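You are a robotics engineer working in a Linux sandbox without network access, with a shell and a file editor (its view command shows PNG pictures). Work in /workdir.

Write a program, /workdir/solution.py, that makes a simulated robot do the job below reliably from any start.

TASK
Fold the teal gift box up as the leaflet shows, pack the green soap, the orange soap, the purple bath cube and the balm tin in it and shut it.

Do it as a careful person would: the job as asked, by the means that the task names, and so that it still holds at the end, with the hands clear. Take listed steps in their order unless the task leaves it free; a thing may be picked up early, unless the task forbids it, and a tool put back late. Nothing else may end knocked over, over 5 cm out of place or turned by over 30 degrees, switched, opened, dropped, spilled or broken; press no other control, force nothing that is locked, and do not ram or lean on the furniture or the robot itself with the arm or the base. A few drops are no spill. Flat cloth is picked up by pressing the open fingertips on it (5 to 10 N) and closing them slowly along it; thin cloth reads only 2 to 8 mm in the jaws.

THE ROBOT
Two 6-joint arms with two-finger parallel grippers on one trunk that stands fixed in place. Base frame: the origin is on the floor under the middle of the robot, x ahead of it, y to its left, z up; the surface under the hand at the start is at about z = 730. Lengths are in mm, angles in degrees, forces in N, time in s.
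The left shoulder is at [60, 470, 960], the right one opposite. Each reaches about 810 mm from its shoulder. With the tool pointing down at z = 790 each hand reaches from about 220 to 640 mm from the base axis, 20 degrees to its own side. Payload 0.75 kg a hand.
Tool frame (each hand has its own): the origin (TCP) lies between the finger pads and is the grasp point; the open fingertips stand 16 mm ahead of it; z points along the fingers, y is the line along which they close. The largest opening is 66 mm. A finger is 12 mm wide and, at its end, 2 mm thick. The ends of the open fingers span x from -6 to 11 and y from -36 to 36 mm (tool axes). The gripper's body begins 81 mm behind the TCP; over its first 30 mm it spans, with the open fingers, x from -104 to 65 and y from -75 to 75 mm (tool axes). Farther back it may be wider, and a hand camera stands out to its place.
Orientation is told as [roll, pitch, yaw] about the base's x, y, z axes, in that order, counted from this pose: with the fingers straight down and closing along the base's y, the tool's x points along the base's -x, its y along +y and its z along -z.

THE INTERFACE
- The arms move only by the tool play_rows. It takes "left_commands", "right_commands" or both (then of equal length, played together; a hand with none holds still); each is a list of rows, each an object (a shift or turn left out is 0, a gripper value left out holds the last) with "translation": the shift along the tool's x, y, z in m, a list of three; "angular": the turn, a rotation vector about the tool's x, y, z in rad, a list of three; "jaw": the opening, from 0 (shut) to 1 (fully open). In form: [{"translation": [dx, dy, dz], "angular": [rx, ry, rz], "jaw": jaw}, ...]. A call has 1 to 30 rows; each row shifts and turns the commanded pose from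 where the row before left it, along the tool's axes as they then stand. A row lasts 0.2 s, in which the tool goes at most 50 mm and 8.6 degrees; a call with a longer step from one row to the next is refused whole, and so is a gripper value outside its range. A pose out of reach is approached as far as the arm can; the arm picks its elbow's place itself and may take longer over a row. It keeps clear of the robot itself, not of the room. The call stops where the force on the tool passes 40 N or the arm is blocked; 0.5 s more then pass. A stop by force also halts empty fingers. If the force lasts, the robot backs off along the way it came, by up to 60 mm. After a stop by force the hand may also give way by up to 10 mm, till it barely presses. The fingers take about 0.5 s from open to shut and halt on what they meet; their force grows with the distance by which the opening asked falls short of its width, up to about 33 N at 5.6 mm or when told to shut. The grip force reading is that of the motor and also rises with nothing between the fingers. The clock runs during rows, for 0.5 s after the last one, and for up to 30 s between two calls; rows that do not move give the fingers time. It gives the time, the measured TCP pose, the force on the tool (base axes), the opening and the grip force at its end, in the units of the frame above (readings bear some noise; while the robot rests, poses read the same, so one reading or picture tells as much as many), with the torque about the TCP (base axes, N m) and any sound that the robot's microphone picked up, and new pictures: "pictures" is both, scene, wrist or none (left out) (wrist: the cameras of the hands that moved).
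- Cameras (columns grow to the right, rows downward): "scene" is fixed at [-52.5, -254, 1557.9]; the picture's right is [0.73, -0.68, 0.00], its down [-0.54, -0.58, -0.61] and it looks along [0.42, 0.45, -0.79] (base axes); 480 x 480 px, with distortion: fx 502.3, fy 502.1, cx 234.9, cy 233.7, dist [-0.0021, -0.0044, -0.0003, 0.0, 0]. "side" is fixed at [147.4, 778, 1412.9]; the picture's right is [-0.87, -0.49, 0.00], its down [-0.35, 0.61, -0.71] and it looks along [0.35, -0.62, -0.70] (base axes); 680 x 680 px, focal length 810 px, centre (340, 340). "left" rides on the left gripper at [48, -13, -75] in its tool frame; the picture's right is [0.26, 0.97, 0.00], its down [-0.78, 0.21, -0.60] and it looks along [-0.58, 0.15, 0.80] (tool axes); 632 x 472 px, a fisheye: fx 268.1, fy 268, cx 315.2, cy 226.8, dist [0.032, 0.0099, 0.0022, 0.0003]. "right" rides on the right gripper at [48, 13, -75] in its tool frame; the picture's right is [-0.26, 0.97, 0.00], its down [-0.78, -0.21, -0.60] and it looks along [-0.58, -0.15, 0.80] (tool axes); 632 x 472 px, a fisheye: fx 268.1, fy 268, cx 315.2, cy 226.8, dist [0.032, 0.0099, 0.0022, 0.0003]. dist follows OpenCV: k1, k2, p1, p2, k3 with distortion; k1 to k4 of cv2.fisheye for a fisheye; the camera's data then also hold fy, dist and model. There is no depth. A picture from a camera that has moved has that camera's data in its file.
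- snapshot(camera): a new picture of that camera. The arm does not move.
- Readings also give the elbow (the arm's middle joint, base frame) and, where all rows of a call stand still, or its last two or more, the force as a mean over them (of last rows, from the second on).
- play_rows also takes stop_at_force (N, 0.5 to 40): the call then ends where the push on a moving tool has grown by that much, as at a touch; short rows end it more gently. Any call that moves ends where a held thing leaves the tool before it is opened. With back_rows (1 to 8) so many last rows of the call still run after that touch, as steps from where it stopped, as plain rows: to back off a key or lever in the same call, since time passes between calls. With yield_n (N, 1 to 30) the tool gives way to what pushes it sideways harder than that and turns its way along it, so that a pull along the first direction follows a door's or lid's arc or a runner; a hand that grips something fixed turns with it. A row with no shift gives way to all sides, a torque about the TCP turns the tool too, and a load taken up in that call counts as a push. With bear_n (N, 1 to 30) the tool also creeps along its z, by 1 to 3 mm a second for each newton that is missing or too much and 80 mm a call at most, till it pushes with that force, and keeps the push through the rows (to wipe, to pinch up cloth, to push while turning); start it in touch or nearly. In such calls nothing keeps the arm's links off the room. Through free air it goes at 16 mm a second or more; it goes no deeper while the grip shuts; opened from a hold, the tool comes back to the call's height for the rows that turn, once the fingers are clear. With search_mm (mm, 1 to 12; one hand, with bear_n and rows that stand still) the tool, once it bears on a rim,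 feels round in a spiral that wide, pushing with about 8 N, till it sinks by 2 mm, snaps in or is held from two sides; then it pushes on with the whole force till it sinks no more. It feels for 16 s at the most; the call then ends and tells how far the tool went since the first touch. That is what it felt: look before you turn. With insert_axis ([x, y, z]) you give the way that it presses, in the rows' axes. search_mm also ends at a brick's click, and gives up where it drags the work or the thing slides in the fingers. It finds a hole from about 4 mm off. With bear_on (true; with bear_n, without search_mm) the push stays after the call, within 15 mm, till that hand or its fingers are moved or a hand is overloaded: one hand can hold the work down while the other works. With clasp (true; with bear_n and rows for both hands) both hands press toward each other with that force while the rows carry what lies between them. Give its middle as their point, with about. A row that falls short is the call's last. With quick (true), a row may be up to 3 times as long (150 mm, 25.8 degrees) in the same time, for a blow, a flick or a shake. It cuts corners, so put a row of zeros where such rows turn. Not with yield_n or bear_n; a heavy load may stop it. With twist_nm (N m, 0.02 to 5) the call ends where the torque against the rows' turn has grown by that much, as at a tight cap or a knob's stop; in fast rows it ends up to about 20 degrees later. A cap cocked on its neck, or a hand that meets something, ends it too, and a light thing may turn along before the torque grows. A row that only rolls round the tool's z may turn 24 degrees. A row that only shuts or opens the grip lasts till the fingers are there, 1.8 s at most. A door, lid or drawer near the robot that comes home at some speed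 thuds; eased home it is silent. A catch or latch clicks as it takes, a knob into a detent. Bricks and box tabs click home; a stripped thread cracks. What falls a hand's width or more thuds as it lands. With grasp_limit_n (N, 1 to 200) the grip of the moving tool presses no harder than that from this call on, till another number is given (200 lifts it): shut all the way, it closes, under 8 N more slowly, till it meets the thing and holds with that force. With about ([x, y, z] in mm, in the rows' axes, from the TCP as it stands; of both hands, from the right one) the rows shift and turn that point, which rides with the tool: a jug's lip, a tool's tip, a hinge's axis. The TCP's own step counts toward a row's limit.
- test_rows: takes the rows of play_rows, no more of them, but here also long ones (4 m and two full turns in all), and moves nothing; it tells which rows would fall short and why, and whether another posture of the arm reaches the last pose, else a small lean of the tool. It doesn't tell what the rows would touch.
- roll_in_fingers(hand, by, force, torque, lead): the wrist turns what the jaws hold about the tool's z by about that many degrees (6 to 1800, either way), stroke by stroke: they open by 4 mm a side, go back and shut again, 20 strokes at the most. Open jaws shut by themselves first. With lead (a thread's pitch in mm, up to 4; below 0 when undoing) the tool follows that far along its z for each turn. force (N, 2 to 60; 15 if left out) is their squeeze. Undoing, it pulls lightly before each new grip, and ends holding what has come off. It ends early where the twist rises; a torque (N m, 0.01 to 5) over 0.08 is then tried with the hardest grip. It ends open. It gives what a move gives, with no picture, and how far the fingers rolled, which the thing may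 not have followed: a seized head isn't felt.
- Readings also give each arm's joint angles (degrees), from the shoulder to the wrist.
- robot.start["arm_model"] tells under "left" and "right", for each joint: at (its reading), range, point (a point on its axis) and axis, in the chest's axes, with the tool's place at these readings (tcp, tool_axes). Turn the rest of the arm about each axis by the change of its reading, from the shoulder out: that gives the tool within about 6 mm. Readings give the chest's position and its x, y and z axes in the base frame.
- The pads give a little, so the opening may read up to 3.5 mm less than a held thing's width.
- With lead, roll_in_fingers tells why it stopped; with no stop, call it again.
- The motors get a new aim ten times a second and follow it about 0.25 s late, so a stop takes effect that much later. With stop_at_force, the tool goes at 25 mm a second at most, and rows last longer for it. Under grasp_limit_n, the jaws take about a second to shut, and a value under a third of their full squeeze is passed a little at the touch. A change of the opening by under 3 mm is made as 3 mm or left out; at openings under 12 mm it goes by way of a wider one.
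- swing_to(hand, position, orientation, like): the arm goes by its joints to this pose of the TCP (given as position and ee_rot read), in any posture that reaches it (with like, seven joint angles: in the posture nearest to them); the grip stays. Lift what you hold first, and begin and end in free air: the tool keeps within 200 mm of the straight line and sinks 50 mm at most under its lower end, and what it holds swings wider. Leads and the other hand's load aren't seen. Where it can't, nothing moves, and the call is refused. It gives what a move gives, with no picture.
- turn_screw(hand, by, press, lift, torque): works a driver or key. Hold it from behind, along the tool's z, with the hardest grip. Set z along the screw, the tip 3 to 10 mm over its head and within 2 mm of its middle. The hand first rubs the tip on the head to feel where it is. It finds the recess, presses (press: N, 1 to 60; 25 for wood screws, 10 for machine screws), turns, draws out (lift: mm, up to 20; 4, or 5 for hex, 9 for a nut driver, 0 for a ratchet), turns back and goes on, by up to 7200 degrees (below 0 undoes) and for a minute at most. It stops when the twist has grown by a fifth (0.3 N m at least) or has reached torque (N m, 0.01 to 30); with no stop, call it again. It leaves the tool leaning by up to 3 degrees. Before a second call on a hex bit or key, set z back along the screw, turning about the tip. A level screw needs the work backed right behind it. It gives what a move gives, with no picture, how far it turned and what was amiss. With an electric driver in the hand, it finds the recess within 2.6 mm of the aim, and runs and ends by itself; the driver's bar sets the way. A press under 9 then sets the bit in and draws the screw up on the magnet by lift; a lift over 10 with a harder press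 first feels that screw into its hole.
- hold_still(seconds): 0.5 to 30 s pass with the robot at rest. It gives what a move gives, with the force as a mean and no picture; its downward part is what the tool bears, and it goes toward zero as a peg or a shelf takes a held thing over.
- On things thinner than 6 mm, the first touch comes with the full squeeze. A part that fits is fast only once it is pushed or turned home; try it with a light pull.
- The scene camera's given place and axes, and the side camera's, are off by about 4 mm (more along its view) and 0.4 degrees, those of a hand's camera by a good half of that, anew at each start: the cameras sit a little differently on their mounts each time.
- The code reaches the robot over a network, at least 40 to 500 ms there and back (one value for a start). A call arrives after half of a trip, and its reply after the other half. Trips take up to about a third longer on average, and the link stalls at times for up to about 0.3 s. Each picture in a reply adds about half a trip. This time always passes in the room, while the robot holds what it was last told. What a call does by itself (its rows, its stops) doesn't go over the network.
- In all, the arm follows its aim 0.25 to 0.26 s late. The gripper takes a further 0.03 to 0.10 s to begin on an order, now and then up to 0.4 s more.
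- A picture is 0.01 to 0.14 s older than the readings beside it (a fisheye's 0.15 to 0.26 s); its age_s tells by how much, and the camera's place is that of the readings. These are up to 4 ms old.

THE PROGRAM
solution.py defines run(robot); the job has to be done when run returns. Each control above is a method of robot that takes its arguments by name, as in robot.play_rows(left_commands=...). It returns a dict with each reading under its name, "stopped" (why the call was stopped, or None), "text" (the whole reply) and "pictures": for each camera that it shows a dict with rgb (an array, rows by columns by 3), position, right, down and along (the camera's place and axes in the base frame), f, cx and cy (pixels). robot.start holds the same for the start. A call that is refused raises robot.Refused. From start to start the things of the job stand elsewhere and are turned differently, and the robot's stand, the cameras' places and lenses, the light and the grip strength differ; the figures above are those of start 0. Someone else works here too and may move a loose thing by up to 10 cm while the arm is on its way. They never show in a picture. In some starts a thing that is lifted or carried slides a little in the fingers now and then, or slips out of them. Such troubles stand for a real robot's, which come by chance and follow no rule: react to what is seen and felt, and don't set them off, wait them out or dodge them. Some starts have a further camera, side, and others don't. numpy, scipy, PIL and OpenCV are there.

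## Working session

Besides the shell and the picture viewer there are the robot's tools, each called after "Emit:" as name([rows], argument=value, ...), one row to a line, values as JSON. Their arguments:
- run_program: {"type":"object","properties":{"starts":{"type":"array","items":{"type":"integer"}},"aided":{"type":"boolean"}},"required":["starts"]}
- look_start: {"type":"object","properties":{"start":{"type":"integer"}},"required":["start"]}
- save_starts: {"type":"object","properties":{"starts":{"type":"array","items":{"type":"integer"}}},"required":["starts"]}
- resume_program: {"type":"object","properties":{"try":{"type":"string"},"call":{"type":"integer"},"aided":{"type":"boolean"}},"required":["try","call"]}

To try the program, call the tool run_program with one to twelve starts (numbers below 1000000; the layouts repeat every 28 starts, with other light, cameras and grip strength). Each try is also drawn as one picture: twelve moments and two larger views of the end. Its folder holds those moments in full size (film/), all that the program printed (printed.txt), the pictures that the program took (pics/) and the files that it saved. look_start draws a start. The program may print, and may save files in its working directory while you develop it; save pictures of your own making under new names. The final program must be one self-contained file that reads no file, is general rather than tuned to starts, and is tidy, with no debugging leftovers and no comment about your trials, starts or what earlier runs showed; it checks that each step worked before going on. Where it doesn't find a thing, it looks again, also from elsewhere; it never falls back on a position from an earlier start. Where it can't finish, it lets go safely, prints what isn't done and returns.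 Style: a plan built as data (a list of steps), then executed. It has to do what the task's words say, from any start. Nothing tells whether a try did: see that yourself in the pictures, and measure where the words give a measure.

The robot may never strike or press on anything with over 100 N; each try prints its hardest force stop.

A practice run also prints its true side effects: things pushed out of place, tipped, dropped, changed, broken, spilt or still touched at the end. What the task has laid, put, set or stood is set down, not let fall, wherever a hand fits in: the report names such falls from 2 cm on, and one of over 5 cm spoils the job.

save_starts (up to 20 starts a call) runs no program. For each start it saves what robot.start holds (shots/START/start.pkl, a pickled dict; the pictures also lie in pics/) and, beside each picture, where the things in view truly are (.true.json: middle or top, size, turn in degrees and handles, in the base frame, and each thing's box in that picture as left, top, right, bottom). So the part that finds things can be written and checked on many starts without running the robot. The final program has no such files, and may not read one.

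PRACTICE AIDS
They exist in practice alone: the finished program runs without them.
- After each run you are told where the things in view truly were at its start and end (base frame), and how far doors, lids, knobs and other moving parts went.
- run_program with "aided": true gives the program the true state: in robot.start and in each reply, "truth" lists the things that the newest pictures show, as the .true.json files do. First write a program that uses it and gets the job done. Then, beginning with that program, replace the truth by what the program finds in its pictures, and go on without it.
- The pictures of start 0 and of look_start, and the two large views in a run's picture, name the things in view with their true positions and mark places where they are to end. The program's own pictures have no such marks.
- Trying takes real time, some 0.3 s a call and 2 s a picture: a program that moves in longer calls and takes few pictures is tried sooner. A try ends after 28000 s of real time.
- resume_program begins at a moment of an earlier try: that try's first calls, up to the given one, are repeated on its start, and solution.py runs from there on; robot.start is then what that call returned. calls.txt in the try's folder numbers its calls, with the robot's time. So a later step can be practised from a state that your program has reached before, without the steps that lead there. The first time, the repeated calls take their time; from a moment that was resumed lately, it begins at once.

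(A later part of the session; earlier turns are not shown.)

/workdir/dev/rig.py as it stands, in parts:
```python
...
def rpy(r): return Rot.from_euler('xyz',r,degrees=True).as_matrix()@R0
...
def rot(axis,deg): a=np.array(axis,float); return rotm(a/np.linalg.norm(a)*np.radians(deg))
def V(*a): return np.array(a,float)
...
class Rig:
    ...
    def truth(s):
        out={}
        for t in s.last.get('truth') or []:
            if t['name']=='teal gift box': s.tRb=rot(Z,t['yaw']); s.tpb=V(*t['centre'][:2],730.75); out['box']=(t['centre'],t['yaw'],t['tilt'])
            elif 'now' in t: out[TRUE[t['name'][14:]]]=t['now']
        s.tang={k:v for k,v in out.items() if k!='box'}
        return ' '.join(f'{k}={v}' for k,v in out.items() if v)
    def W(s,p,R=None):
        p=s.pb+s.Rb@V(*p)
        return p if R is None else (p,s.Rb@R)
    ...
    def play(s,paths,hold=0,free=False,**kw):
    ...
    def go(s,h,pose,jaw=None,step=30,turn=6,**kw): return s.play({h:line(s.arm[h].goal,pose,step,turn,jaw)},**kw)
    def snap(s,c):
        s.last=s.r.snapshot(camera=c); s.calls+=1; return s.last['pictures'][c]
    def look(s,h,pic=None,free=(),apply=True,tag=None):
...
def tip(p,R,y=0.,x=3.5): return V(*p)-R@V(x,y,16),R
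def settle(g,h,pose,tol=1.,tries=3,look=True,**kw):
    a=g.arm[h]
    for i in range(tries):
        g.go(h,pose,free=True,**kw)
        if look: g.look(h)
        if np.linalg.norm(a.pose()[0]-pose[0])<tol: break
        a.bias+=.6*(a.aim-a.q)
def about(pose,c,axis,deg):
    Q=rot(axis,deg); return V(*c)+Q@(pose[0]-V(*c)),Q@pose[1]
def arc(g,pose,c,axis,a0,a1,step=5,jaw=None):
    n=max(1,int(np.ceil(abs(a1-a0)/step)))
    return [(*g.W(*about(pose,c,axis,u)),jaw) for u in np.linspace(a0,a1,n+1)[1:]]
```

Emit:
run_program(starts=[24], aided=true)

```text
start 24: the program ran to its end; ended at 44 s after 32 calls; force stops 0; side effects: none; picture: runs/008_start24/film.png
truly, at the start (base frame, mm): teal gift box middle [494.0, 263.0, 731.0], turned -8.0 degrees; green soap middle [410.0, -122.0, 747.0], turned 88.0 degrees; teal gift box inside top [494.0, 264.0, 732.0], turned -8.0 degrees; orange soap middle [502.0, -45.0, 747.0], turned 81.0 degrees; purple bath cube middle [419.0, -36.0, 747.0], turned 90.0 degrees; balm tin middle [493.0, -130.0, 747.0], turned 84.0 degrees; teal gift box left front ear middle [366.0, 193.0, 731.0], turned to -0.0 degrees (shut 90.0, open 0.0); bamboo soap board middle [456.0, -83.0, 734.0], turned 84.0 degrees; teal gift box left side middle [377.0, 279.0, 731.0], turned to -0.0 degrees (shut 90.0, open 0.0); teal gift box front wall middle [483.0, 177.0, 731.0], turned to -0.0 degrees (shut 90.0, open 0.0); teal gift box wall top middle [479.0, 148.0, 731.0], turned to 0.0 degrees (shut 90.0, open 0.0); teal gift box inner wall middle [475.0, 119.0, 731.0], turned to 0.0 degrees (shut 90.0, open 0.0); teal gift box left back ear middle [389.0, 364.0, 731.0], turned to 0.0 degrees (shut 90.0, open 0.0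); teal gift box back wall middle [506.0, 349.0, 731.0], turned to -0.0 degrees (shut 90.0, open 0.0); teal gift box right front ear middle [599.0, 161.0, 731.0], turned to -0.0 degrees (shut 90.0, open 0.0); teal gift box right side middle [611.0, 247.0, 731.0], turned to -0.0 degrees (shut 90.0, open 0.0)
truly, at the end (base frame, mm): teal gift box middle [494.0, 263.0, 731.0], turned -8.0 degrees; green soap middle [410.0, -122.0, 747.0], turned 88.0 degrees; teal gift box inside top [495.0, 264.0, 732.0], turned -8.0 degrees; orange soap middle [502.0, -45.0, 747.0], turned 81.0 degrees; purple bath cube middle [419.0, -36.0, 747.0], turned 90.0 degrees; balm tin middle [493.0, -130.0, 747.0], turned 84.0 degrees; teal gift box back wall middle [506.0, 348.0, 731.0], turned to -0.0 degrees (shut 90.0, open 0.0); teal gift box front wall middle [483.0, 177.0, 731.0], turned to 0.0 degrees (shut 90.0, open 0.0); teal gift box left side middle [377.0, 279.0, 731.0], turned to 0.0 degrees (shut 90.0, open 0.0); teal gift box right side middle [611.0, 246.0, 731.0], turned to 0.0 degrees (shut 90.0, open 0.0); teal gift box wall top middle [478.0, 148.0, 731.0], turned to 0.0 degrees (shut 90.0, open 0.0); teal gift box left back ear middle [390.0, 364.0, 731.0], turned to 0.0 degrees (shut 90.0, open 0.0); teal gift box right back ear middle [623.0, 332.0, 731.0], turned to 0.0 degrees (shut 90.0, open 0.0); teal gift box left front ear middle [366.0, 193.0, 731.0], turned to 0.0 degrees (shut 90.0, open 0.0); teal gift box right front ear middle [599.0, 161.0, 731.0], turned to 0.0 degrees (shut 90.0, open 0.0); teal gift box inner wall middle [475.0, 119.0, 731.0], turned to 0.0 degrees (shut 90.0, open 0.0)
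truly, parts that move: teal gift box left front ear turns from 90 (shut) to 0 (open) degrees: -0 at the start, -0 to -0 on the way, 0 at the end; teal gift box left side turns from 90 (shut) to 0 (open) degrees: -0 at the start, -0 to -0 on the way, 0 at the end; teal gift box front wall turns from 90 (shut) to 0 (open) degrees: -0 at the start, -0 to -0 on the way, 0 at the end; teal gift box wall top turns from 90 (shut) to 0 (open) degrees: 0 at the start, 0 to 0 on the way, 0 at the end; teal gift box inner wall turns from 90 (shut) to 0 (open) degrees: 0 at the start, 0 to 0 on the way, 0 at the end; teal gift box left back ear turns from 90 (shut) to 0 (open) degrees: 0 at the start, 0 to 0 on the way, 0 at the end; teal gift box back wall turns from 90 (shut) to 0 (open) degrees: -0 at the start, -0 to -0 on the way, -0 at the end; teal gift box right front ear turns from 90 (shut) to 0 (open) degrees: -0 at the start, -0 to -0 on the way, 0 at the end
its end (1 is at the shoulder); short by 6.0 mm and 1.0 degrees)'}
22 t27.4 left goal [-25.1   1.3  47.7] err [0. 0. 0.] [0. 0. 0.] F [ 9.3 -3.   0.7] w 65.9 0.1 box=([497.0, 262.0, 731.0], -8.0, 0)
  look left true in box [12.3 -8.1 62.9] [ 44.3   0.1 -93.2] tips z 28.4 74.5 change [ 2.6 -3.9  3.9] [ 0.   0.1 -2.9] n 86 0.06 {}
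26 t34.9 left goal [12.  -3.5 28.6] err [ 3.4 -1.9  9. ] [-0.3 -1.3 -0.2] F [-10.8   4.4  15.1] w 65.2 0.1 box=([497.0, 261.0, 731.0], -8.0, 0)
  look left true in box [16.3 -9.3 37.1] [ 46.3  -0.2 -90.2] tips z 2.4 49.6 change [ 0.9 -3.9 -0.6] [0.1 0.  0.1] n 92 0.09 {}
27 t36.6 left goal [12.  -3.5 54.6] err [-4.2 -2.3 -4.8] [ 0.2  0.9 -0.4] F [ 5.3 -3.8 -8. ] w 65.9 0.1 box=([494.0, 263.0, 731.0], -8.0, 0)
!! ik left [504.8 258.  768.3] 17.239858465366247
!! ik left [504.7 258.  767.1] 33.28428167985171
!! None {'left hand out of reach, approached as far as the arm can': 'row 14 (row 14: joint 2 at its end (1 is at the shoulder); short by 6.0 mm and 6.0 degrees)'}
  look left true in box [ 7.4  0.  34. ] [-33.7   1.8 -87.1] tips z 20.8 20.8 change [ 1.5  2.  -3.1] [0.6 0.2 1.9] n 51 0.1 {}
!! ik left [503.  260.  757.4] 6.870971888060331
!! ik left [504.7 258.  750.1] 25.157953875278608
!! None {'left hand out of reach, approached as far as the arm can': 'row 1 (row 1: joint 2 at its end (1 is at the shoulder); short by 13.0 mm and 5.0 degrees)'}
!! ik left [499.8 261.9 752.9] 1.9280655132290856
!! ik left [500.8 261.1 749.5] 7.071958334690959
!! ik left [501.8 260.3 746.1] 17.5876571755302
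!! ik left [502.7 259.5 742.8] 22.570811828329532
!! ik left [503.7 258.7 739.4] 27.570522375288505
!! ik left [504.7 258.  736.1] 32.5906199185102
!! None {'left hand out of reach, approached as far as the arm can': 'row 1 (row 1: joint 2 at its end (1 is at the shoulder); short by 7.0 mm and 2.0 degrees)'}
31 t42.7 left goal [ 1.7  2.2 30. ] err [0. 0. 0.] [0. 0. 0.] F [ 9.3 -2.7  1. ] w 0.0 25.0 box=([494.0, 263.0, 731.0], -8.0, 0)
  look left true in box [ 2.   3.  31.2] [-35.2   2.1 -87.2] tips z 18.2 18.2 change [0.3 0.8 1.2] [-0.  -0.1 -0.1] n 47 0.13 {}
!! ik left [500.4 261.4 761.4] 6.0168272070242
!! ik left [504.7 258.  762.1] 24.287625552185077
!! None {'left hand out of reach, approached as far as the arm can': 'row 1 (row 1: joint 2 at its end (1 is at the shoulder); short by 8.0 mm and 4.0 degrees)'}
32 t43.8 left goal [-0.9  3.5 28.7] err [0. 0. 0.] [0. 0. 0.] F [ 7.8 -2.6  0.8] w 0.0 24.5 box=([494.0, 263.0, 731.0], -8.0, 0)
```

```bash
cd /workdir; grep -v '!! ik' runs/008_start24/printed.txt | cut -c1-170 | sed -n 3,22p
```

```text
  look left true in box [ 0.8 -3.7 73.7] [ -0.1   1.6 -92.8] tips z 57.9 57.8 change [ 0.6  0.9 -0.2] [ 2.1 -0.1 -3.2] n 113 0.07 {}
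  look left true in box [-1.7 -4.2 39.9] [ -0.5  -0.1 -90.2] tips z 24.2 23.6 change [-0.5 -0.6 -0.4] [-0.1  0.  -0.2] n 96 0.1 {}
6 t9.4 left goal [ 0.  -3.5 10. ] err [ 2.7 -0.5  7.2] [-0.2 -0.3  0. ] F [-13.5   4.3  15.2] w 65.9 0.1 box=([497.0, 262.0, 731.0], -8.0, 0)
  look left true in box [ 0.7 -2.6 17.2] [  0.2  -0.4 -90.3] tips z 1.1 1.3 change [-2.   1.4  0.1] [-0.2  0.1 -0.4] n 78 0.08 {}
7 t11.1 left goal [ 0.  -3.5 36. ] err [-1.8  1.4 -5.7] [0.4 1.  0.4] F [ 4.2 -1.4 -5.6] w 65.9 0.0 box=([497.0, 262.0, 731.0], -8.0, 0)
  look left true in box [-29.5  -1.4  51. ] [-19.8  -0.5 -89.9] tips z 47.1 24.8 change [-3.8  2.8 -0.7] [-0.3 -0.4  0.6] n 79 0.12 {}
11 t16.1 left goal [-25.5  -3.5  23.3] err [ 2.5 -1.7  3.9] [-0.3 -0.3 -0.1] F [-13.8   4.7   9.2] w 65.4 0.1 box=([497.0, 261.0, 731.0], -8.0, 0)
  look left true in box [-24.1  -5.4  27.5] [-19.8  -0.2 -90.3] tips z 23.5 1.3 change [-1.1 -0.2  0.3] [ 0.   0.1 -0.2] n 76 0.09 {}
12 t17.6 left goal [-25.5  -3.5  46.3] err [-2.  -0.2 -6.4] [ 0.3  1.  -0.1] F [ 7.8 -2.1 -5.8] w 65.9 0.0 box=([497.0, 262.0, 731.0], -8.0, 0)
!! None {'left hand out of reach, approached as far as the arm can': 'row 5 (row 5: joint 2 at its end (1 is at the shoulder); short by 2.0 mm and 4.0 degrees)'}
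  look left true in box [-15.3  -4.4  57. ] [-40.3   0.2 -88.9] tips z 66.1 23.5 change [-0.3 -1.3  0.3] [ 0.  -0.1  1. ] n 85 0.11 {}
!! None {'left hand out of reach, approached as far as the arm can': 'row 1 (row 1: joint 2 at its end (1 is at the shoulder); short by 17.0 mm and 4.0 degrees)'}
!! None {'left hand out of reach, approached as far as the arm can': 'row 1 (row 1: joint 2 at its end (1 is at the shoulder); short by 5.0 mm and 1.0 degrees)'}
16 t21.7 left goal [-16.4  -3.6  55. ] err [0. 0. 0.] [0. 0. 0.] F [-0.5 -0.6  2.2] w 65.9 0.0 box=([497.0, 262.0, 731.0], -8.0, 0)
  look left true in box [-17.   -3.2  54.7] [-40.7   0.2 -88.7] tips z 64.1 21.1 change [-0.7  0.4 -0.3] [-0.2 -0.   0.1] n 86 0.09 {}
!! None {'left hand out of reach, approached as far as the arm can': 'row 1 (row 1: joint 2 at its end (1 is at the shoulder); short by 6.0 mm and 3.0 degrees)'}
17 t22.9 left goal [-18.5  -1.4  53.2] err [0. 0. 0.] [0. 0. 0.] F [ 1.5 -0.6  2.4] w 65.9 0.0 box=([497.0, 262.0, 731.0], -8.0, 0)
!! None {'left hand out of reach, approached as far as the arm can': 'row 1 (row 1: joint 2 at its end (1 is at the shoulder); short by 3.0 mm and 3.0 degrees)'}
  look left true in box [-22.6   0.4  52.9] [-42.6   0.3 -88.8] tips z 63.5 18.9 change [-0.7  0.8 -0.5] [-0.2  0.   0.2] n 95 0.1 {}
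!! None {'left hand out of reach, approached as far as the arm can': 'row 1 (row 1: joint 2 at its end (1 is at the shoulder); short by 13.0 mm and 3.0 degrees)'}
```

```bash
cd /workdir; cat > solution.py <<'E'
import sys; sys.path.insert(0,'/workdir/dev')
from rig import *
def run(robot):
    g=Rig(robot); L='left'; a=g.arm[L]
    R=rpy([0,0,-90]); g.quiet=True
    g.go(L,g.W(*tip((-116,0,60),R)),free=True); g.look(L)
    for lean,force,jaw in((-3,8,56),(-3,14,54),(-3,5,56)):
        Rt=rot(Y,lean)@R; g.quiet=True
        settle(g,L,g.W(*tip((-147.5,0,5),Rt,-33)),step=15,tries=2); g.quiet=False
        P=tip((-147.5,0,-4),Rt,-33)
        g.go(L,g.W(*P),step=4,pictures='wrist'); g.look(L,g.last['pictures'][L],apply=False)
        g.go(L,g.W(*P),jaw=jaw,hold=4,grasp_limit_n=force,pictures='wrist'); g.look(L,g.last['pictures'][L],apply=False)
        c=(-84,0,-1)
        for a0,a1 in((0,6),(6,12),(12,22),(22,35)):
            g.play({L:arc(g,P,c,Y,a0,a1,3)},pictures='wrist')
            if g.tang.get('side-',0)<1: break
        P=about(P,c,Y,a1)
        g.go(L,g.W(P[0]+V(0,0,3),P[1]),jaw=66,hold=3,pictures='wrist')
        g.go(L,g.W(P[0]+V(-5,0,30),P[1]),pictures='wrist')
        if g.tang.get('side-',0)>2: break
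    for t in (2,10,20): robot.hold_still(seconds=t); g.snap('side'); print(g.truth())
E
```

```text
(no output)
```

Emit:
run_program(starts=[24], aided=true)

```text
start 24: the program ran to its end; ended at 87 s after 38 calls; force stops 0; side effects: none; picture: runs/009_start24/film.png
truly, at the start (base frame, mm): teal gift box middle [494.0, 263.0, 731.0], turned -8.0 degrees; green soap middle [410.0, -122.0, 747.0], turned 88.0 degrees; teal gift box inside top [494.0, 264.0, 732.0], turned -8.0 degrees; orange soap middle [502.0, -45.0, 747.0], turned 81.0 degrees; purple bath cube middle [419.0, -36.0, 747.0], turned 90.0 degrees; balm tin middle [493.0, -130.0, 747.0], turned 84.0 degrees; teal gift box left front ear middle [366.0, 193.0, 731.0], turned to -0.0 degrees (shut 90.0, open 0.0); bamboo soap board middle [456.0, -83.0, 734.0], turned 84.0 degrees; teal gift box left side middle [377.0, 279.0, 731.0], turned to -0.0 degrees (shut 90.0, open 0.0); teal gift box front wall middle [483.0, 177.0, 731.0], turned to -0.0 degrees (shut 90.0, open 0.0); teal gift box wall top middle [479.0, 148.0, 731.0], turned to 0.0 degrees (shut 90.0, open 0.0); teal gift box inner wall middle [475.0, 119.0, 731.0], turned to 0.0 degrees (shut 90.0, open 0.0); teal gift box left back ear middle [389.0, 364.0, 731.0], turned to 0.0 degrees (shut 90.0, open 0.0); teal gift box back wall middle [506.0, 349.0, 731.0], turned to -0.0 degrees (shut 90.0, open 0.0); teal gift box right front ear middle [599.0, 161.0, 731.0], turned to -0.0 degrees (shut 90.0, open 0.0); teal gift box right side middle [611.0, 247.0, 731.0], turned to -0.0 degrees (shut 90.0, open 0.0)
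truly, at the end (base frame, mm): teal gift box middle [514.0, 263.0, 731.0], turned -6.0 degrees; green soap middle [410.0, -122.0, 747.0], turned 88.0 degrees; teal gift box inside top [514.0, 264.0, 732.0], turned -6.0 degrees; orange soap middle [502.0, -45.0, 747.0], turned 81.0 degrees; purple bath cube middle [419.0, -36.0, 747.0], turned 90.0 degrees; balm tin middle [493.0, -130.0, 747.0], turned 84.0 degrees; teal gift box left side middle [397.0, 275.0, 731.0], turned to 1.0 degrees (shut 90.0, open 0.0); teal gift box left front ear middle [388.0, 189.0, 731.0], turned to 0.0 degrees (shut 90.0, open 0.0); teal gift box left back ear middle [406.0, 361.0, 731.0], turned to 0.0 degrees (shut 90.0, open 0.0); teal gift box front wall middle [505.0, 177.0, 731.0], turned to 0.0 degrees (shut 90.0, open 0.0); teal gift box back wall middle [523.0, 349.0, 731.0], turned to 0.0 degrees (shut 90.0, open 0.0); teal gift box wall top middle [502.0, 147.0, 731.0], turned to -0.0 degrees (shut 90.0, open 0.0); teal gift box left lid wing middle [425.0, 446.0, 731.0], turned to 0.0 degrees (shut 90.0, open 0.0); teal gift box inner wall middle [499.0, 119.0, 731.0], turned to -0.0 degrees (shut 90.0, open 0.0); teal gift box lid middle [532.0, 432.0, 731.0], turned to -0.0 degrees (shut 90.0, open 0.0); teal gift box right side middle [632.0, 251.0, 731.0], turned to 0.0 degrees (shut 90.0, open 0.0)
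truly, parts that move: teal gift box left front ear turns from 90 (shut) to 0 (open) degrees: -0 at the start, -0 to -0 on the way, 0 at the end; teal gift box left side turns from 90 (shut) to 0 (open) degrees: -0 at the start, -0 to 1 on the way, 1 at the end; teal gift box front wall turns from 90 (shut) to 0 (open) degrees: -0 at the start, -0 to -0 on the way, 0 at the end; teal gift box wall top turns from 90 (shut) to 0 (open) degrees: 0 at the start, 0 to 0 on the way, -0 at the end; teal gift box inner wall turns from 90 (shut) to 0 (open) degrees: 0 at the start, 0 to 0 on the way, -0 at the end; teal gift box left back ear turns from 90 (shut) to 0 (open) degrees: 0 at the start, 0 to 0 on the way, 0 at the end; teal gift box back wall turns from 90 (shut) to 0 (open) degrees: -0 at the start, -0 to -0 on the way, 0 at the end; teal gift box right front ear turns from 90 (shut) to 0 (open) degrees: -0 at the start, -0 to -0 on the way, -0 at the end
] tips z -1.0 1.9 change [-3.9  0.2  0.2] [ 0.1 -0.  -0.5] n 98 0.16 {}
18 t28.6 left goal [-113.7   -3.5   16.9] err [ 1.9 -1.5  1.2] [-0.1 -0.6 -0.6] F [-9.1  3.   3.5] w 53.6 0.0 box=([505.0, 263.0, 731.0], -7.0, 0) side-=0.8
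19 t30.3 left goal [-113.7   -3.5   19.9] err [ 1.5 -0.7 -0.8] [-0.  -0.1 -0.2] F [-0.5 -0.4 -5.9] w 65.5 0.0 box=([510.0, 263.0, 731.0], -6.0, 0) side-=0.8
20 t31.3 left goal [-118.7   -3.5   46.9] err [ 0.8 -0.4 -3.3] [ 0.2 -0.1  0.4] F [ 9.6 -2.5 -6. ] w 65.5 0.1 box=([510.0, 263.0, 731.0], -6.0, 0) side-=0.8
  look left true in box [-124.5   -2.6   22. ] [  3.   -0.1 -90.9] tips z 4.4 7.8 change [-10.3   1.5   0.5] [ 0.2  0.1 -1.1] n 107 0.27 {}
  look left true in box [-114.6   -2.7   23.3] [  3.4  -0.2 -89.7] tips z 5.4 9.3 change [ 0.5 -0.9 -0.8] [-0.2 -0.2  0.1] n 108 0.22 {}
25 t35.9 left goal [-115.4   -3.5   13.7] err [2.7 0.2 2.7] [-0.  -0.5 -0.4] F [-10.9   4.1  11. ] w 65.9 1.2 box=([510.0, 263.0, 731.0], -6.0, 0) side-=0.8
  look left true in box [-113.4   -3.2   16.5] [  3.5   0.  -89.8] tips z -1.4 2.6 change [-0.7  0.1  0.1] [ 0.  -0.   0.6] n 102 0.2 {}
26 t42.6 left goal [-115.4   -3.5   13.7] err [ 1.9 -0.4  2.4] [ 0.3 -0.1 -1. ] F [-11.4   5.   15. ] w 62.2 4.2 box=([511.0, 263.0, 731.0], -6.0, 0) side-=0.8
  look left true in box [-115.    -4.1   16.3] [  3.1   0.4 -91.1] tips z -1.4 2.0 change [-1.4 -0.2  0.1] [ 0.1 -0.  -0.1] n 99 0.19 {}
27 t44.4 left goal [-113.7   -3.5   16.9] err [ 1.5 -1.6  1.1] [ 0.2 -0.3 -0.7] F [-9.2  2.5  4. ] w 57.0 0.1 box=([512.0, 262.0, 731.0], -6.0, 0) side-=1.0
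28 t45.6 left goal [-111.6   -3.5   19.9] err [ 0.6 -2.2  1.3] [ 0.3 -0.2 -0.8] F [-9.4  2.4  3.2] w 57.0 0.2 box=([512.0, 262.0, 731.0], -6.0, 0) side-=1.0
29 t47.3 left goal [-107.6   -3.5   24.4] err [ 0.7 -2.5  1.3] [ 0.2 -0.3 -0.7] F [-12.    2.8   5.5] w 56.7 0.0 box=([512.0, 263.0, 731.0], -6.0, 0) side-=1.0
30 t49.1 left goal [-101.3   -3.5   29. ] err [ 0.9 -3.   1.4] [ 0.2 -0.4 -0.5] F [-12.5   2.2   5.8] w 56.7 0.1 box=([512.0, 263.0, 731.0], -6.0, 0) side-=1.0
31 t50.8 left goal [-101.3   -3.5   32. ] err [-0.5 -3.   1.1] [ 0.2  0.3 -0.5] F [ 7.5 -3.7 -1.1] w 65.2 0.1 box=([514.0, 263.0, 731.0], -6.0, 0) side-=1.0
32 t51.9 left goal [-106.3   -3.5   59. ] err [-2.  -1.  -5.1] [ 0.8  0.5 -0. ] F [11.8 -3.6 -5.8] w 65.7 0.2 box=([514.0, 263.0, 731.0], -6.0, 0) side-=1.0
box=([514.0, 263.0, 731.0], -6.0, 0) side-=1.0
box=([514.0, 263.0, 731.0], -6.0, 0) side-=1.0
box=([514.0, 263.0, 731.0], -6.0, 0) side-=1.0
```

```bash
cd /workdir; grep -v '!! ik' runs/009_start24/printed.txt | cut -c1-170 | sed -n 5,24p
```

```text
  look left true in box [-116.7   -4.2   21.4] [  2.8  -0.1 -90. ] tips z 3.8 7.0 change [-0.1 -0.3 -0. ] [-0.  -0.  -0.1] n 108 0.19 {}
7 t9.3 left goal [-115.4   -3.5   13.7] err [-1.7  1.3  2.9] [0.5 0.2 0.1] F [-10.8   3.9  16.6] w 65.9 0.1 box=([494.0, 263.0, 731.0], -8.0, 0)
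  look left true in box [-117.2   -2.3   16.4] [  2.8   0.4 -89.9] tips z -1.1 2.1 change [-0.1 -0.1 -0.2] [-0.  0. -0.] n 102 0.14 {}
8 t16.0 left goal [-115.4   -3.5   13.7] err [-2.1  1.   2.8] [ 0.5  0.2 -0.4] F [-8.9  2.9 21.4] w 64.5 5.1 box=([494.0, 263.0, 731.0], -8.0, 0)
  look left true in box [-117.7   -2.8   16.4] [  2.7   0.4 -90.4] tips z -1.1 2.0 change [-0.2 -0.4 -0.1] [-0.1  0.   0. ] n 103 0.16 {}
9 t17.8 left goal [-113.7   -3.5   16.9] err [2.9 0.2 1.8] [-0.  -0.2 -0.3] F [-8.9  2.5  4.3] w 56.1 0.6 box=([496.0, 263.0, 731.0], -8.0, 0)
10 t19.5 left goal [-113.7   -3.5   19.9] err [ 2.6  0.5 -0.9] [ 0.1 -0.1 -0.1] F [ 1.7 -1.3 -5.1] w 65.9 0.2 box=([500.0, 263.0, 731.0], -7.0, 0) side-=0.1
11 t20.5 left goal [-118.7   -3.5   46.9] err [ 0.1  2.5 -3.4] [ 0.2 -0.1  0.4] F [ 9.2 -2.4 -5.1] w 65.9 0.0 box=([500.0, 263.0, 731.0], -7.0, 0) side-=0.1
  look left true in box [-120.3   -0.7   22.8] [  3.    0.2 -90.4] tips z 5.1 8.6 change [-5.2  0.7  0. ] [ 0.   0.1 -0.5] n 112 0.18 {}
  look left true in box [-115.2   -3.2   22.4] [  3.1   0.2 -90.3] tips z 4.7 8.2 change [-0.1 -0.3 -0.2] [-0.1 -0.1  0.1] n 110 0.17 {}
16 t24.8 left goal [-115.4   -3.5   13.7] err [ 2.2 -0.5  3.1] [-0.2 -0.3  0. ] F [-11.8   5.1  12.8] w 65.9 0.2 box=([500.0, 263.0, 731.0], -7.0, 0) side-=0.1
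  look left true in box [-113.6   -4.2   16.8] [  3.3  -0.2 -90. ] tips z -1.1 2.7 change [-0.4 -0.2 -0. ] [ 0.  -0.1  0. ] n 105 0.17 {}
17 t27.4 left goal [-115.4   -3.5   13.7] err [ 0.8 -1.   2.5] [-0.1  0.  -0.2] F [-11.9   4.2  15.4] w 55.2 5.5 box=([503.0, 263.0, 731.0], -7.0, 0)
  look left true in box [-118.4   -4.3   16.4] [  3.    0.  -90.7] tips z -1.0 1.9 change [-3.9  0.2  0.2] [ 0.1 -0.  -0.5] n 98 0.16 {}
18 t28.6 left goal [-113.7   -3.5   16.9] err [ 1.9 -1.5  1.2] [-0.1 -0.6 -0.6] F [-9.1  3.   3.5] w 53.6 0.0 box=([505.0, 263.0, 731.0], -7.0, 0) side-=0.8
19 t30.3 left goal [-113.7   -3.5   19.9] err [ 1.5 -0.7 -0.8] [-0.  -0.1 -0.2] F [-0.5 -0.4 -5.9] w 65.5 0.0 box=([510.0, 263.0, 731.0], -6.0, 0) side-=0.8
20 t31.3 left goal [-118.7   -3.5   46.9] err [ 0.8 -0.4 -3.3] [ 0.2 -0.1  0.4] F [ 9.6 -2.5 -6. ] w 65.5 0.1 box=([510.0, 263.0, 731.0], -6.0, 0) side-=0.8
  look left true in box [-124.5   -2.6   22. ] [  3.   -0.1 -90.9] tips z 4.4 7.8 change [-10.3   1.5   0.5] [ 0.2  0.1 -1.1] n 107 0.27 {}
  look left true in box [-114.6   -2.7   23.3] [  3.4  -0.2 -89.7] tips z 5.4 9.3 change [ 0.5 -0.9 -0.8] [-0.2 -0.2  0.1] n 108 0.22 {}
25 t35.9 left goal [-115.4   -3.5   13.7] err [2.7 0.2 2.7] [-0.  -0.5 -0.4] F [-10.9   4.1  11. ] w 65.9 1.2 box=([510.0, 263.0, 731.0], -6.0, 0) side-=0.8
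```

```bash
cd /workdir; cat > solution.py <<'E'
import sys; sys.path.insert(0,'/workdir/dev')
from rig import *
def run(robot):
    g=Rig(robot); L='left'; a=g.arm[L]
    R=rpy([0,0,-90]); g.quiet=True
    g.go(L,g.W(*tip((-116,0,60),R)),free=True); g.look(L)
    for lean,force,jaw in((-1.3,12,54),(-1.3,18,54)):
        Rt=rot(Y,lean)@R; g.quiet=True
        settle(g,L,g.W(*tip((-148.5,0,5),Rt,-33)),step=15,tries=2); g.quiet=False
        P=tip((-149.5,0,-7),Rt,-33)
        g.go(L,g.W(*P),step=4,pictures='wrist'); g.look(L,g.last['pictures'][L],apply=False)
        g.go(L,g.W(*P),jaw=jaw,hold=4,grasp_limit_n=force,pictures='wrist'); g.look(L,g.last['pictures'][L],apply=False)
        c=(-86,0,-5)
        for a0,a1 in((0,4),(4,10),(10,20),(20,35)):
            g.play({L:arc(g,P,c,Y,a0,a1,3)},pictures='wrist')
            if a1>4 and g.tang.get('side-',0)<2: break
        P=about(P,c,Y,a1)
        g.go(L,g.W(P[0]+V(0,0,6),P[1]),pictures='wrist')
        g.go(L,g.W(P[0]+V(0,0,6),P[1]),jaw=66,hold=3,pictures='wrist')
        g.go(L,g.W(P[0]+V(-10,0,40),P[1]),pictures='wrist')
        if g.tang.get('side-',0)>2: break
    for t in (2,10): robot.hold_still(seconds=t); g.snap('side'); print(g.truth())
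E
```

```text
(no output)
```

Emit:
run_program(starts=[24], aided=true)

```text
start 24: the program ran to its end; ended at 61 s after 31 calls; force stops 0; side effects: none; picture: runs/010_start24/film.png
truly, at the start (base frame, mm): teal gift box middle [494.0, 263.0, 731.0], turned -8.0 degrees; green soap middle [410.0, -122.0, 747.0], turned 88.0 degrees; teal gift box inside top [494.0, 264.0, 732.0], turned -8.0 degrees; orange soap middle [502.0, -45.0, 747.0], turned 81.0 degrees; purple bath cube middle [419.0, -36.0, 747.0], turned 90.0 degrees; balm tin middle [493.0, -130.0, 747.0], turned 84.0 degrees; teal gift box left front ear middle [366.0, 193.0, 731.0], turned to -0.0 degrees (shut 90.0, open 0.0); bamboo soap board middle [456.0, -83.0, 734.0], turned 84.0 degrees; teal gift box left side middle [377.0, 279.0, 731.0], turned to -0.0 degrees (shut 90.0, open 0.0); teal gift box front wall middle [483.0, 177.0, 731.0], turned to -0.0 degrees (shut 90.0, open 0.0); teal gift box wall top middle [479.0, 148.0, 731.0], turned to 0.0 degrees (shut 90.0, open 0.0); teal gift box inner wall middle [475.0, 119.0, 731.0], turned to 0.0 degrees (shut 90.0, open 0.0); teal gift box left back ear middle [389.0, 364.0, 731.0], turned to 0.0 degrees (shut 90.0, open 0.0); teal gift box back wall middle [506.0, 349.0, 731.0], turned to -0.0 degrees (shut 90.0, open 0.0); teal gift box right front ear middle [599.0, 161.0, 731.0], turned to -0.0 degrees (shut 90.0, open 0.0); teal gift box right side middle [611.0, 247.0, 731.0], turned to -0.0 degrees (shut 90.0, open 0.0)
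truly, at the end (base frame, mm): teal gift box middle [502.0, 263.0, 731.0], turned -8.0 degrees; green soap middle [410.0, -122.0, 747.0], turned 88.0 degrees; teal gift box inside top [502.0, 264.0, 732.0], turned -8.0 degrees; orange soap middle [502.0, -45.0, 747.0], turned 81.0 degrees; purple bath cube middle [419.0, -36.0, 747.0], turned 90.0 degrees; balm tin middle [493.0, -130.0, 747.0], turned 84.0 degrees; teal gift box left side middle [386.0, 279.0, 737.0], turned to 13.2 degrees (shut 90.0, open 0.0); teal gift box left front ear middle [374.0, 193.0, 737.0], turned to 0.0 degrees (shut 90.0, open 0.0); teal gift box left back ear middle [398.0, 364.0, 737.0], turned to 0.1 degrees (shut 90.0, open 0.0); teal gift box front wall middle [490.0, 177.0, 731.0], turned to 0.1 degrees (shut 90.0, open 0.0); teal gift box back wall middle [514.0, 349.0, 731.0], turned to -0.0 degrees (shut 90.0, open 0.0); teal gift box wall top middle [486.0, 148.0, 731.0], turned to -0.0 degrees (shut 90.0, open 0.0); teal gift box left lid wing middle [419.0, 448.0, 731.0], turned to 0.0 degrees (shut 90.0, open 0.0); teal gift box inner wall middle [483.0, 119.0, 731.0], turned to -0.0 degrees (shut 90.0, open 0.0); teal gift box lid middle [525.0, 431.0, 731.0], turned to -0.0 degrees (shut 90.0, open 0.0); teal gift box right side middle [619.0, 247.0, 731.0], turned to 0.0 degrees (shut 90.0, open 0.0)
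truly, parts that move: teal gift box left front ear turns from 90 (shut) to 0 (open) degrees: -0 at the start, -0 to -0 on the way, 0 at the end; teal gift box left side turns from 90 (shut) to 0 (open) degrees: -0 at the start, -0 to 37.2 on the way, 13.2 at the end; teal gift box front wall turns from 90 (shut) to 0 (open) degrees: -0 at the start, -0 to 0.1 on the way, 0.1 at the end; teal gift box wall top turns from 90 (shut) to 0 (open) degrees: 0 at the start, 0 to 0 on the way, -0 at the end; teal gift box inner wall turns from 90 (shut) to 0 (open) degrees: 0 at the start, 0 to 0 on the way, -0 at the end; teal gift box left back ear turns from 90 (shut) to 0 (open) degrees: 0 at the start, 0 to 0.1 on the way, 0.1 at the end; teal gift box back wall turns from 90 (shut) to 0 (open) degrees: -0 at the start, -0 to -0 on the way, -0 at the end; teal gift box right front ear turns from 90 (shut) to 0 (open) degrees: -0 at the start, -0 to -0 on the way, -0 at the end
r [ 2.3 -1.4  2.4] [-0.1 -0.2  0. ] F [ 7.1 -3.3 -3.4] w 65.9 0.1 box=([499.0, 262.0, 731.0], -8.0, 0) side-=0.1 bear-=0.1
14 t24.9 left goal [-120.    -3.5   59.4] err [-2.4  0.1 -2.3] [0.3 0.2 0.1] F [ 9.3 -2.8 -4.9] w 65.9 0.1 box=([499.0, 262.0, 731.0], -8.0, 0) side-=0.1 bear-=0.1
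  look left true in box [-122.2   -4.6   20.6] [  1.    0.1 -90.1] tips z 4.0 5.2 change [-4.5 -0.4 -0.2] [ 0.  -0.1  0. ] n 102 0.15 {}
  look left true in box [-113.6   -3.3   22.9] [  1.6   0.  -90.3] tips z 6.0 7.9 change [-0.   0.2 -0. ] [0.  0.1 0.2] n 104 0.17 {}
19 t29.8 left goal [-116.9   -3.5    9.7] err [2.9 0.8 6.2] [-0.3 -0.9 -0.4] F [ 5.8  0.8 22.9] w 65.9 0.0 box=([499.0, 262.0, 731.0], -8.0, 0) side-=0.1 bear-=0.1
  look left true in box [-114.4   -3.2   16. ] [  2.   -0.2 -90.5] tips z -1.2 1.2 change [-0.5 -0.5  0.1] [ 0.   0.2 -0. ] n 99 0.19 {}
20 t36.5 left goal [-116.9   -3.5    9.7] err [ 1.3 -0.2  5.9] [-0.2 -0.7 -0.4] F [-6.1  3.1 20.1] w 58.4 12.8 box=([499.0, 262.0, 731.0], -8.0, 0) side-=0.1 bear-=0.1
  look left true in box [-115.9   -3.3   15.8] [  2.   -0.2 -90.6] tips z -1.2 0.8 change [-0.3  0.4  0.2] [-0.   0.1 -0.1] n 96 0.2 {}
21 t37.9 left goal [-115.8   -3.5   11.9] err [ 1.8 -0.8  6. ] [-0.2 -0.6 -0.4] F [-12.6   4.5  15.9] w 56.4 6.1 box=([500.0, 262.0, 731.0], -8.0, 0) side-=4.6 bear-=0.1
22 t39.1 left goal [-113.8   -3.5   14.9] err [ 1.9 -1.8  5.9] [-0.3 -1.  -0.5] F [-11.4   2.4  11.8] w 56.1 5.9 box=([500.0, 262.0, 731.0], -8.0, 0) side-=10.6 bear-=0.1
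23 t40.8 left goal [-110.    -3.5   19.4] err [ 2.2 -2.9  5.8] [-0.5 -0.6 -0.6] F [-10.1   1.1  11.7] w 55.9 4.7 box=([501.0, 262.0, 731.0], -8.0, 0) side-=21.6 bear-=0.1
24 t42.6 left goal [-102.8   -3.5   24.8] err [ 2.3 -3.3  5.6] [-0.5 -0.7 -0.4] F [-10.1   1.8  10.1] w 54.7 0.5 box=([501.0, 262.0, 731.0], -8.0, 0) side-=37.2 bear-=0.1
25 t43.7 left goal [-102.8   -3.5   30.8] err [ 0.1 -0.9  0. ] [ 0.3  0.1 -0. ] F [12.4 -5.  -3.6] w 54.5 0.1 box=([500.0, 262.0, 731.0], -8.0, 0) side-=13.2 bear-=0.1
26 t45.5 left goal [-102.8   -3.5   30.8] err [-1.1 -0.8  3.1] [0.2 0.3 0.2] F [ 8.8 -3.7 -1. ] w 65.7 0.0 box=([503.0, 262.0, 731.0], -8.0, 0) side-=13.2 bear-=0.1 front=0.1
27 t46.8 left goal [-112.8   -3.5   64.8] err [-2.2  0.7 -4.3] [0.5 0.5 0.2] F [11.8 -4.2 -5.7] w 65.9 0.1 box=([502.0, 263.0, 731.0], -8.0, 0) side-=13.2 bear-=0.1 front=0.1
box=([502.0, 263.0, 731.0], -8.0, 0) side-=13.2 bear-=0.1 front=0.1
box=([502.0, 263.0, 731.0], -8.0, 0) side-=13.2 bear-=0.1 front=0.1
```

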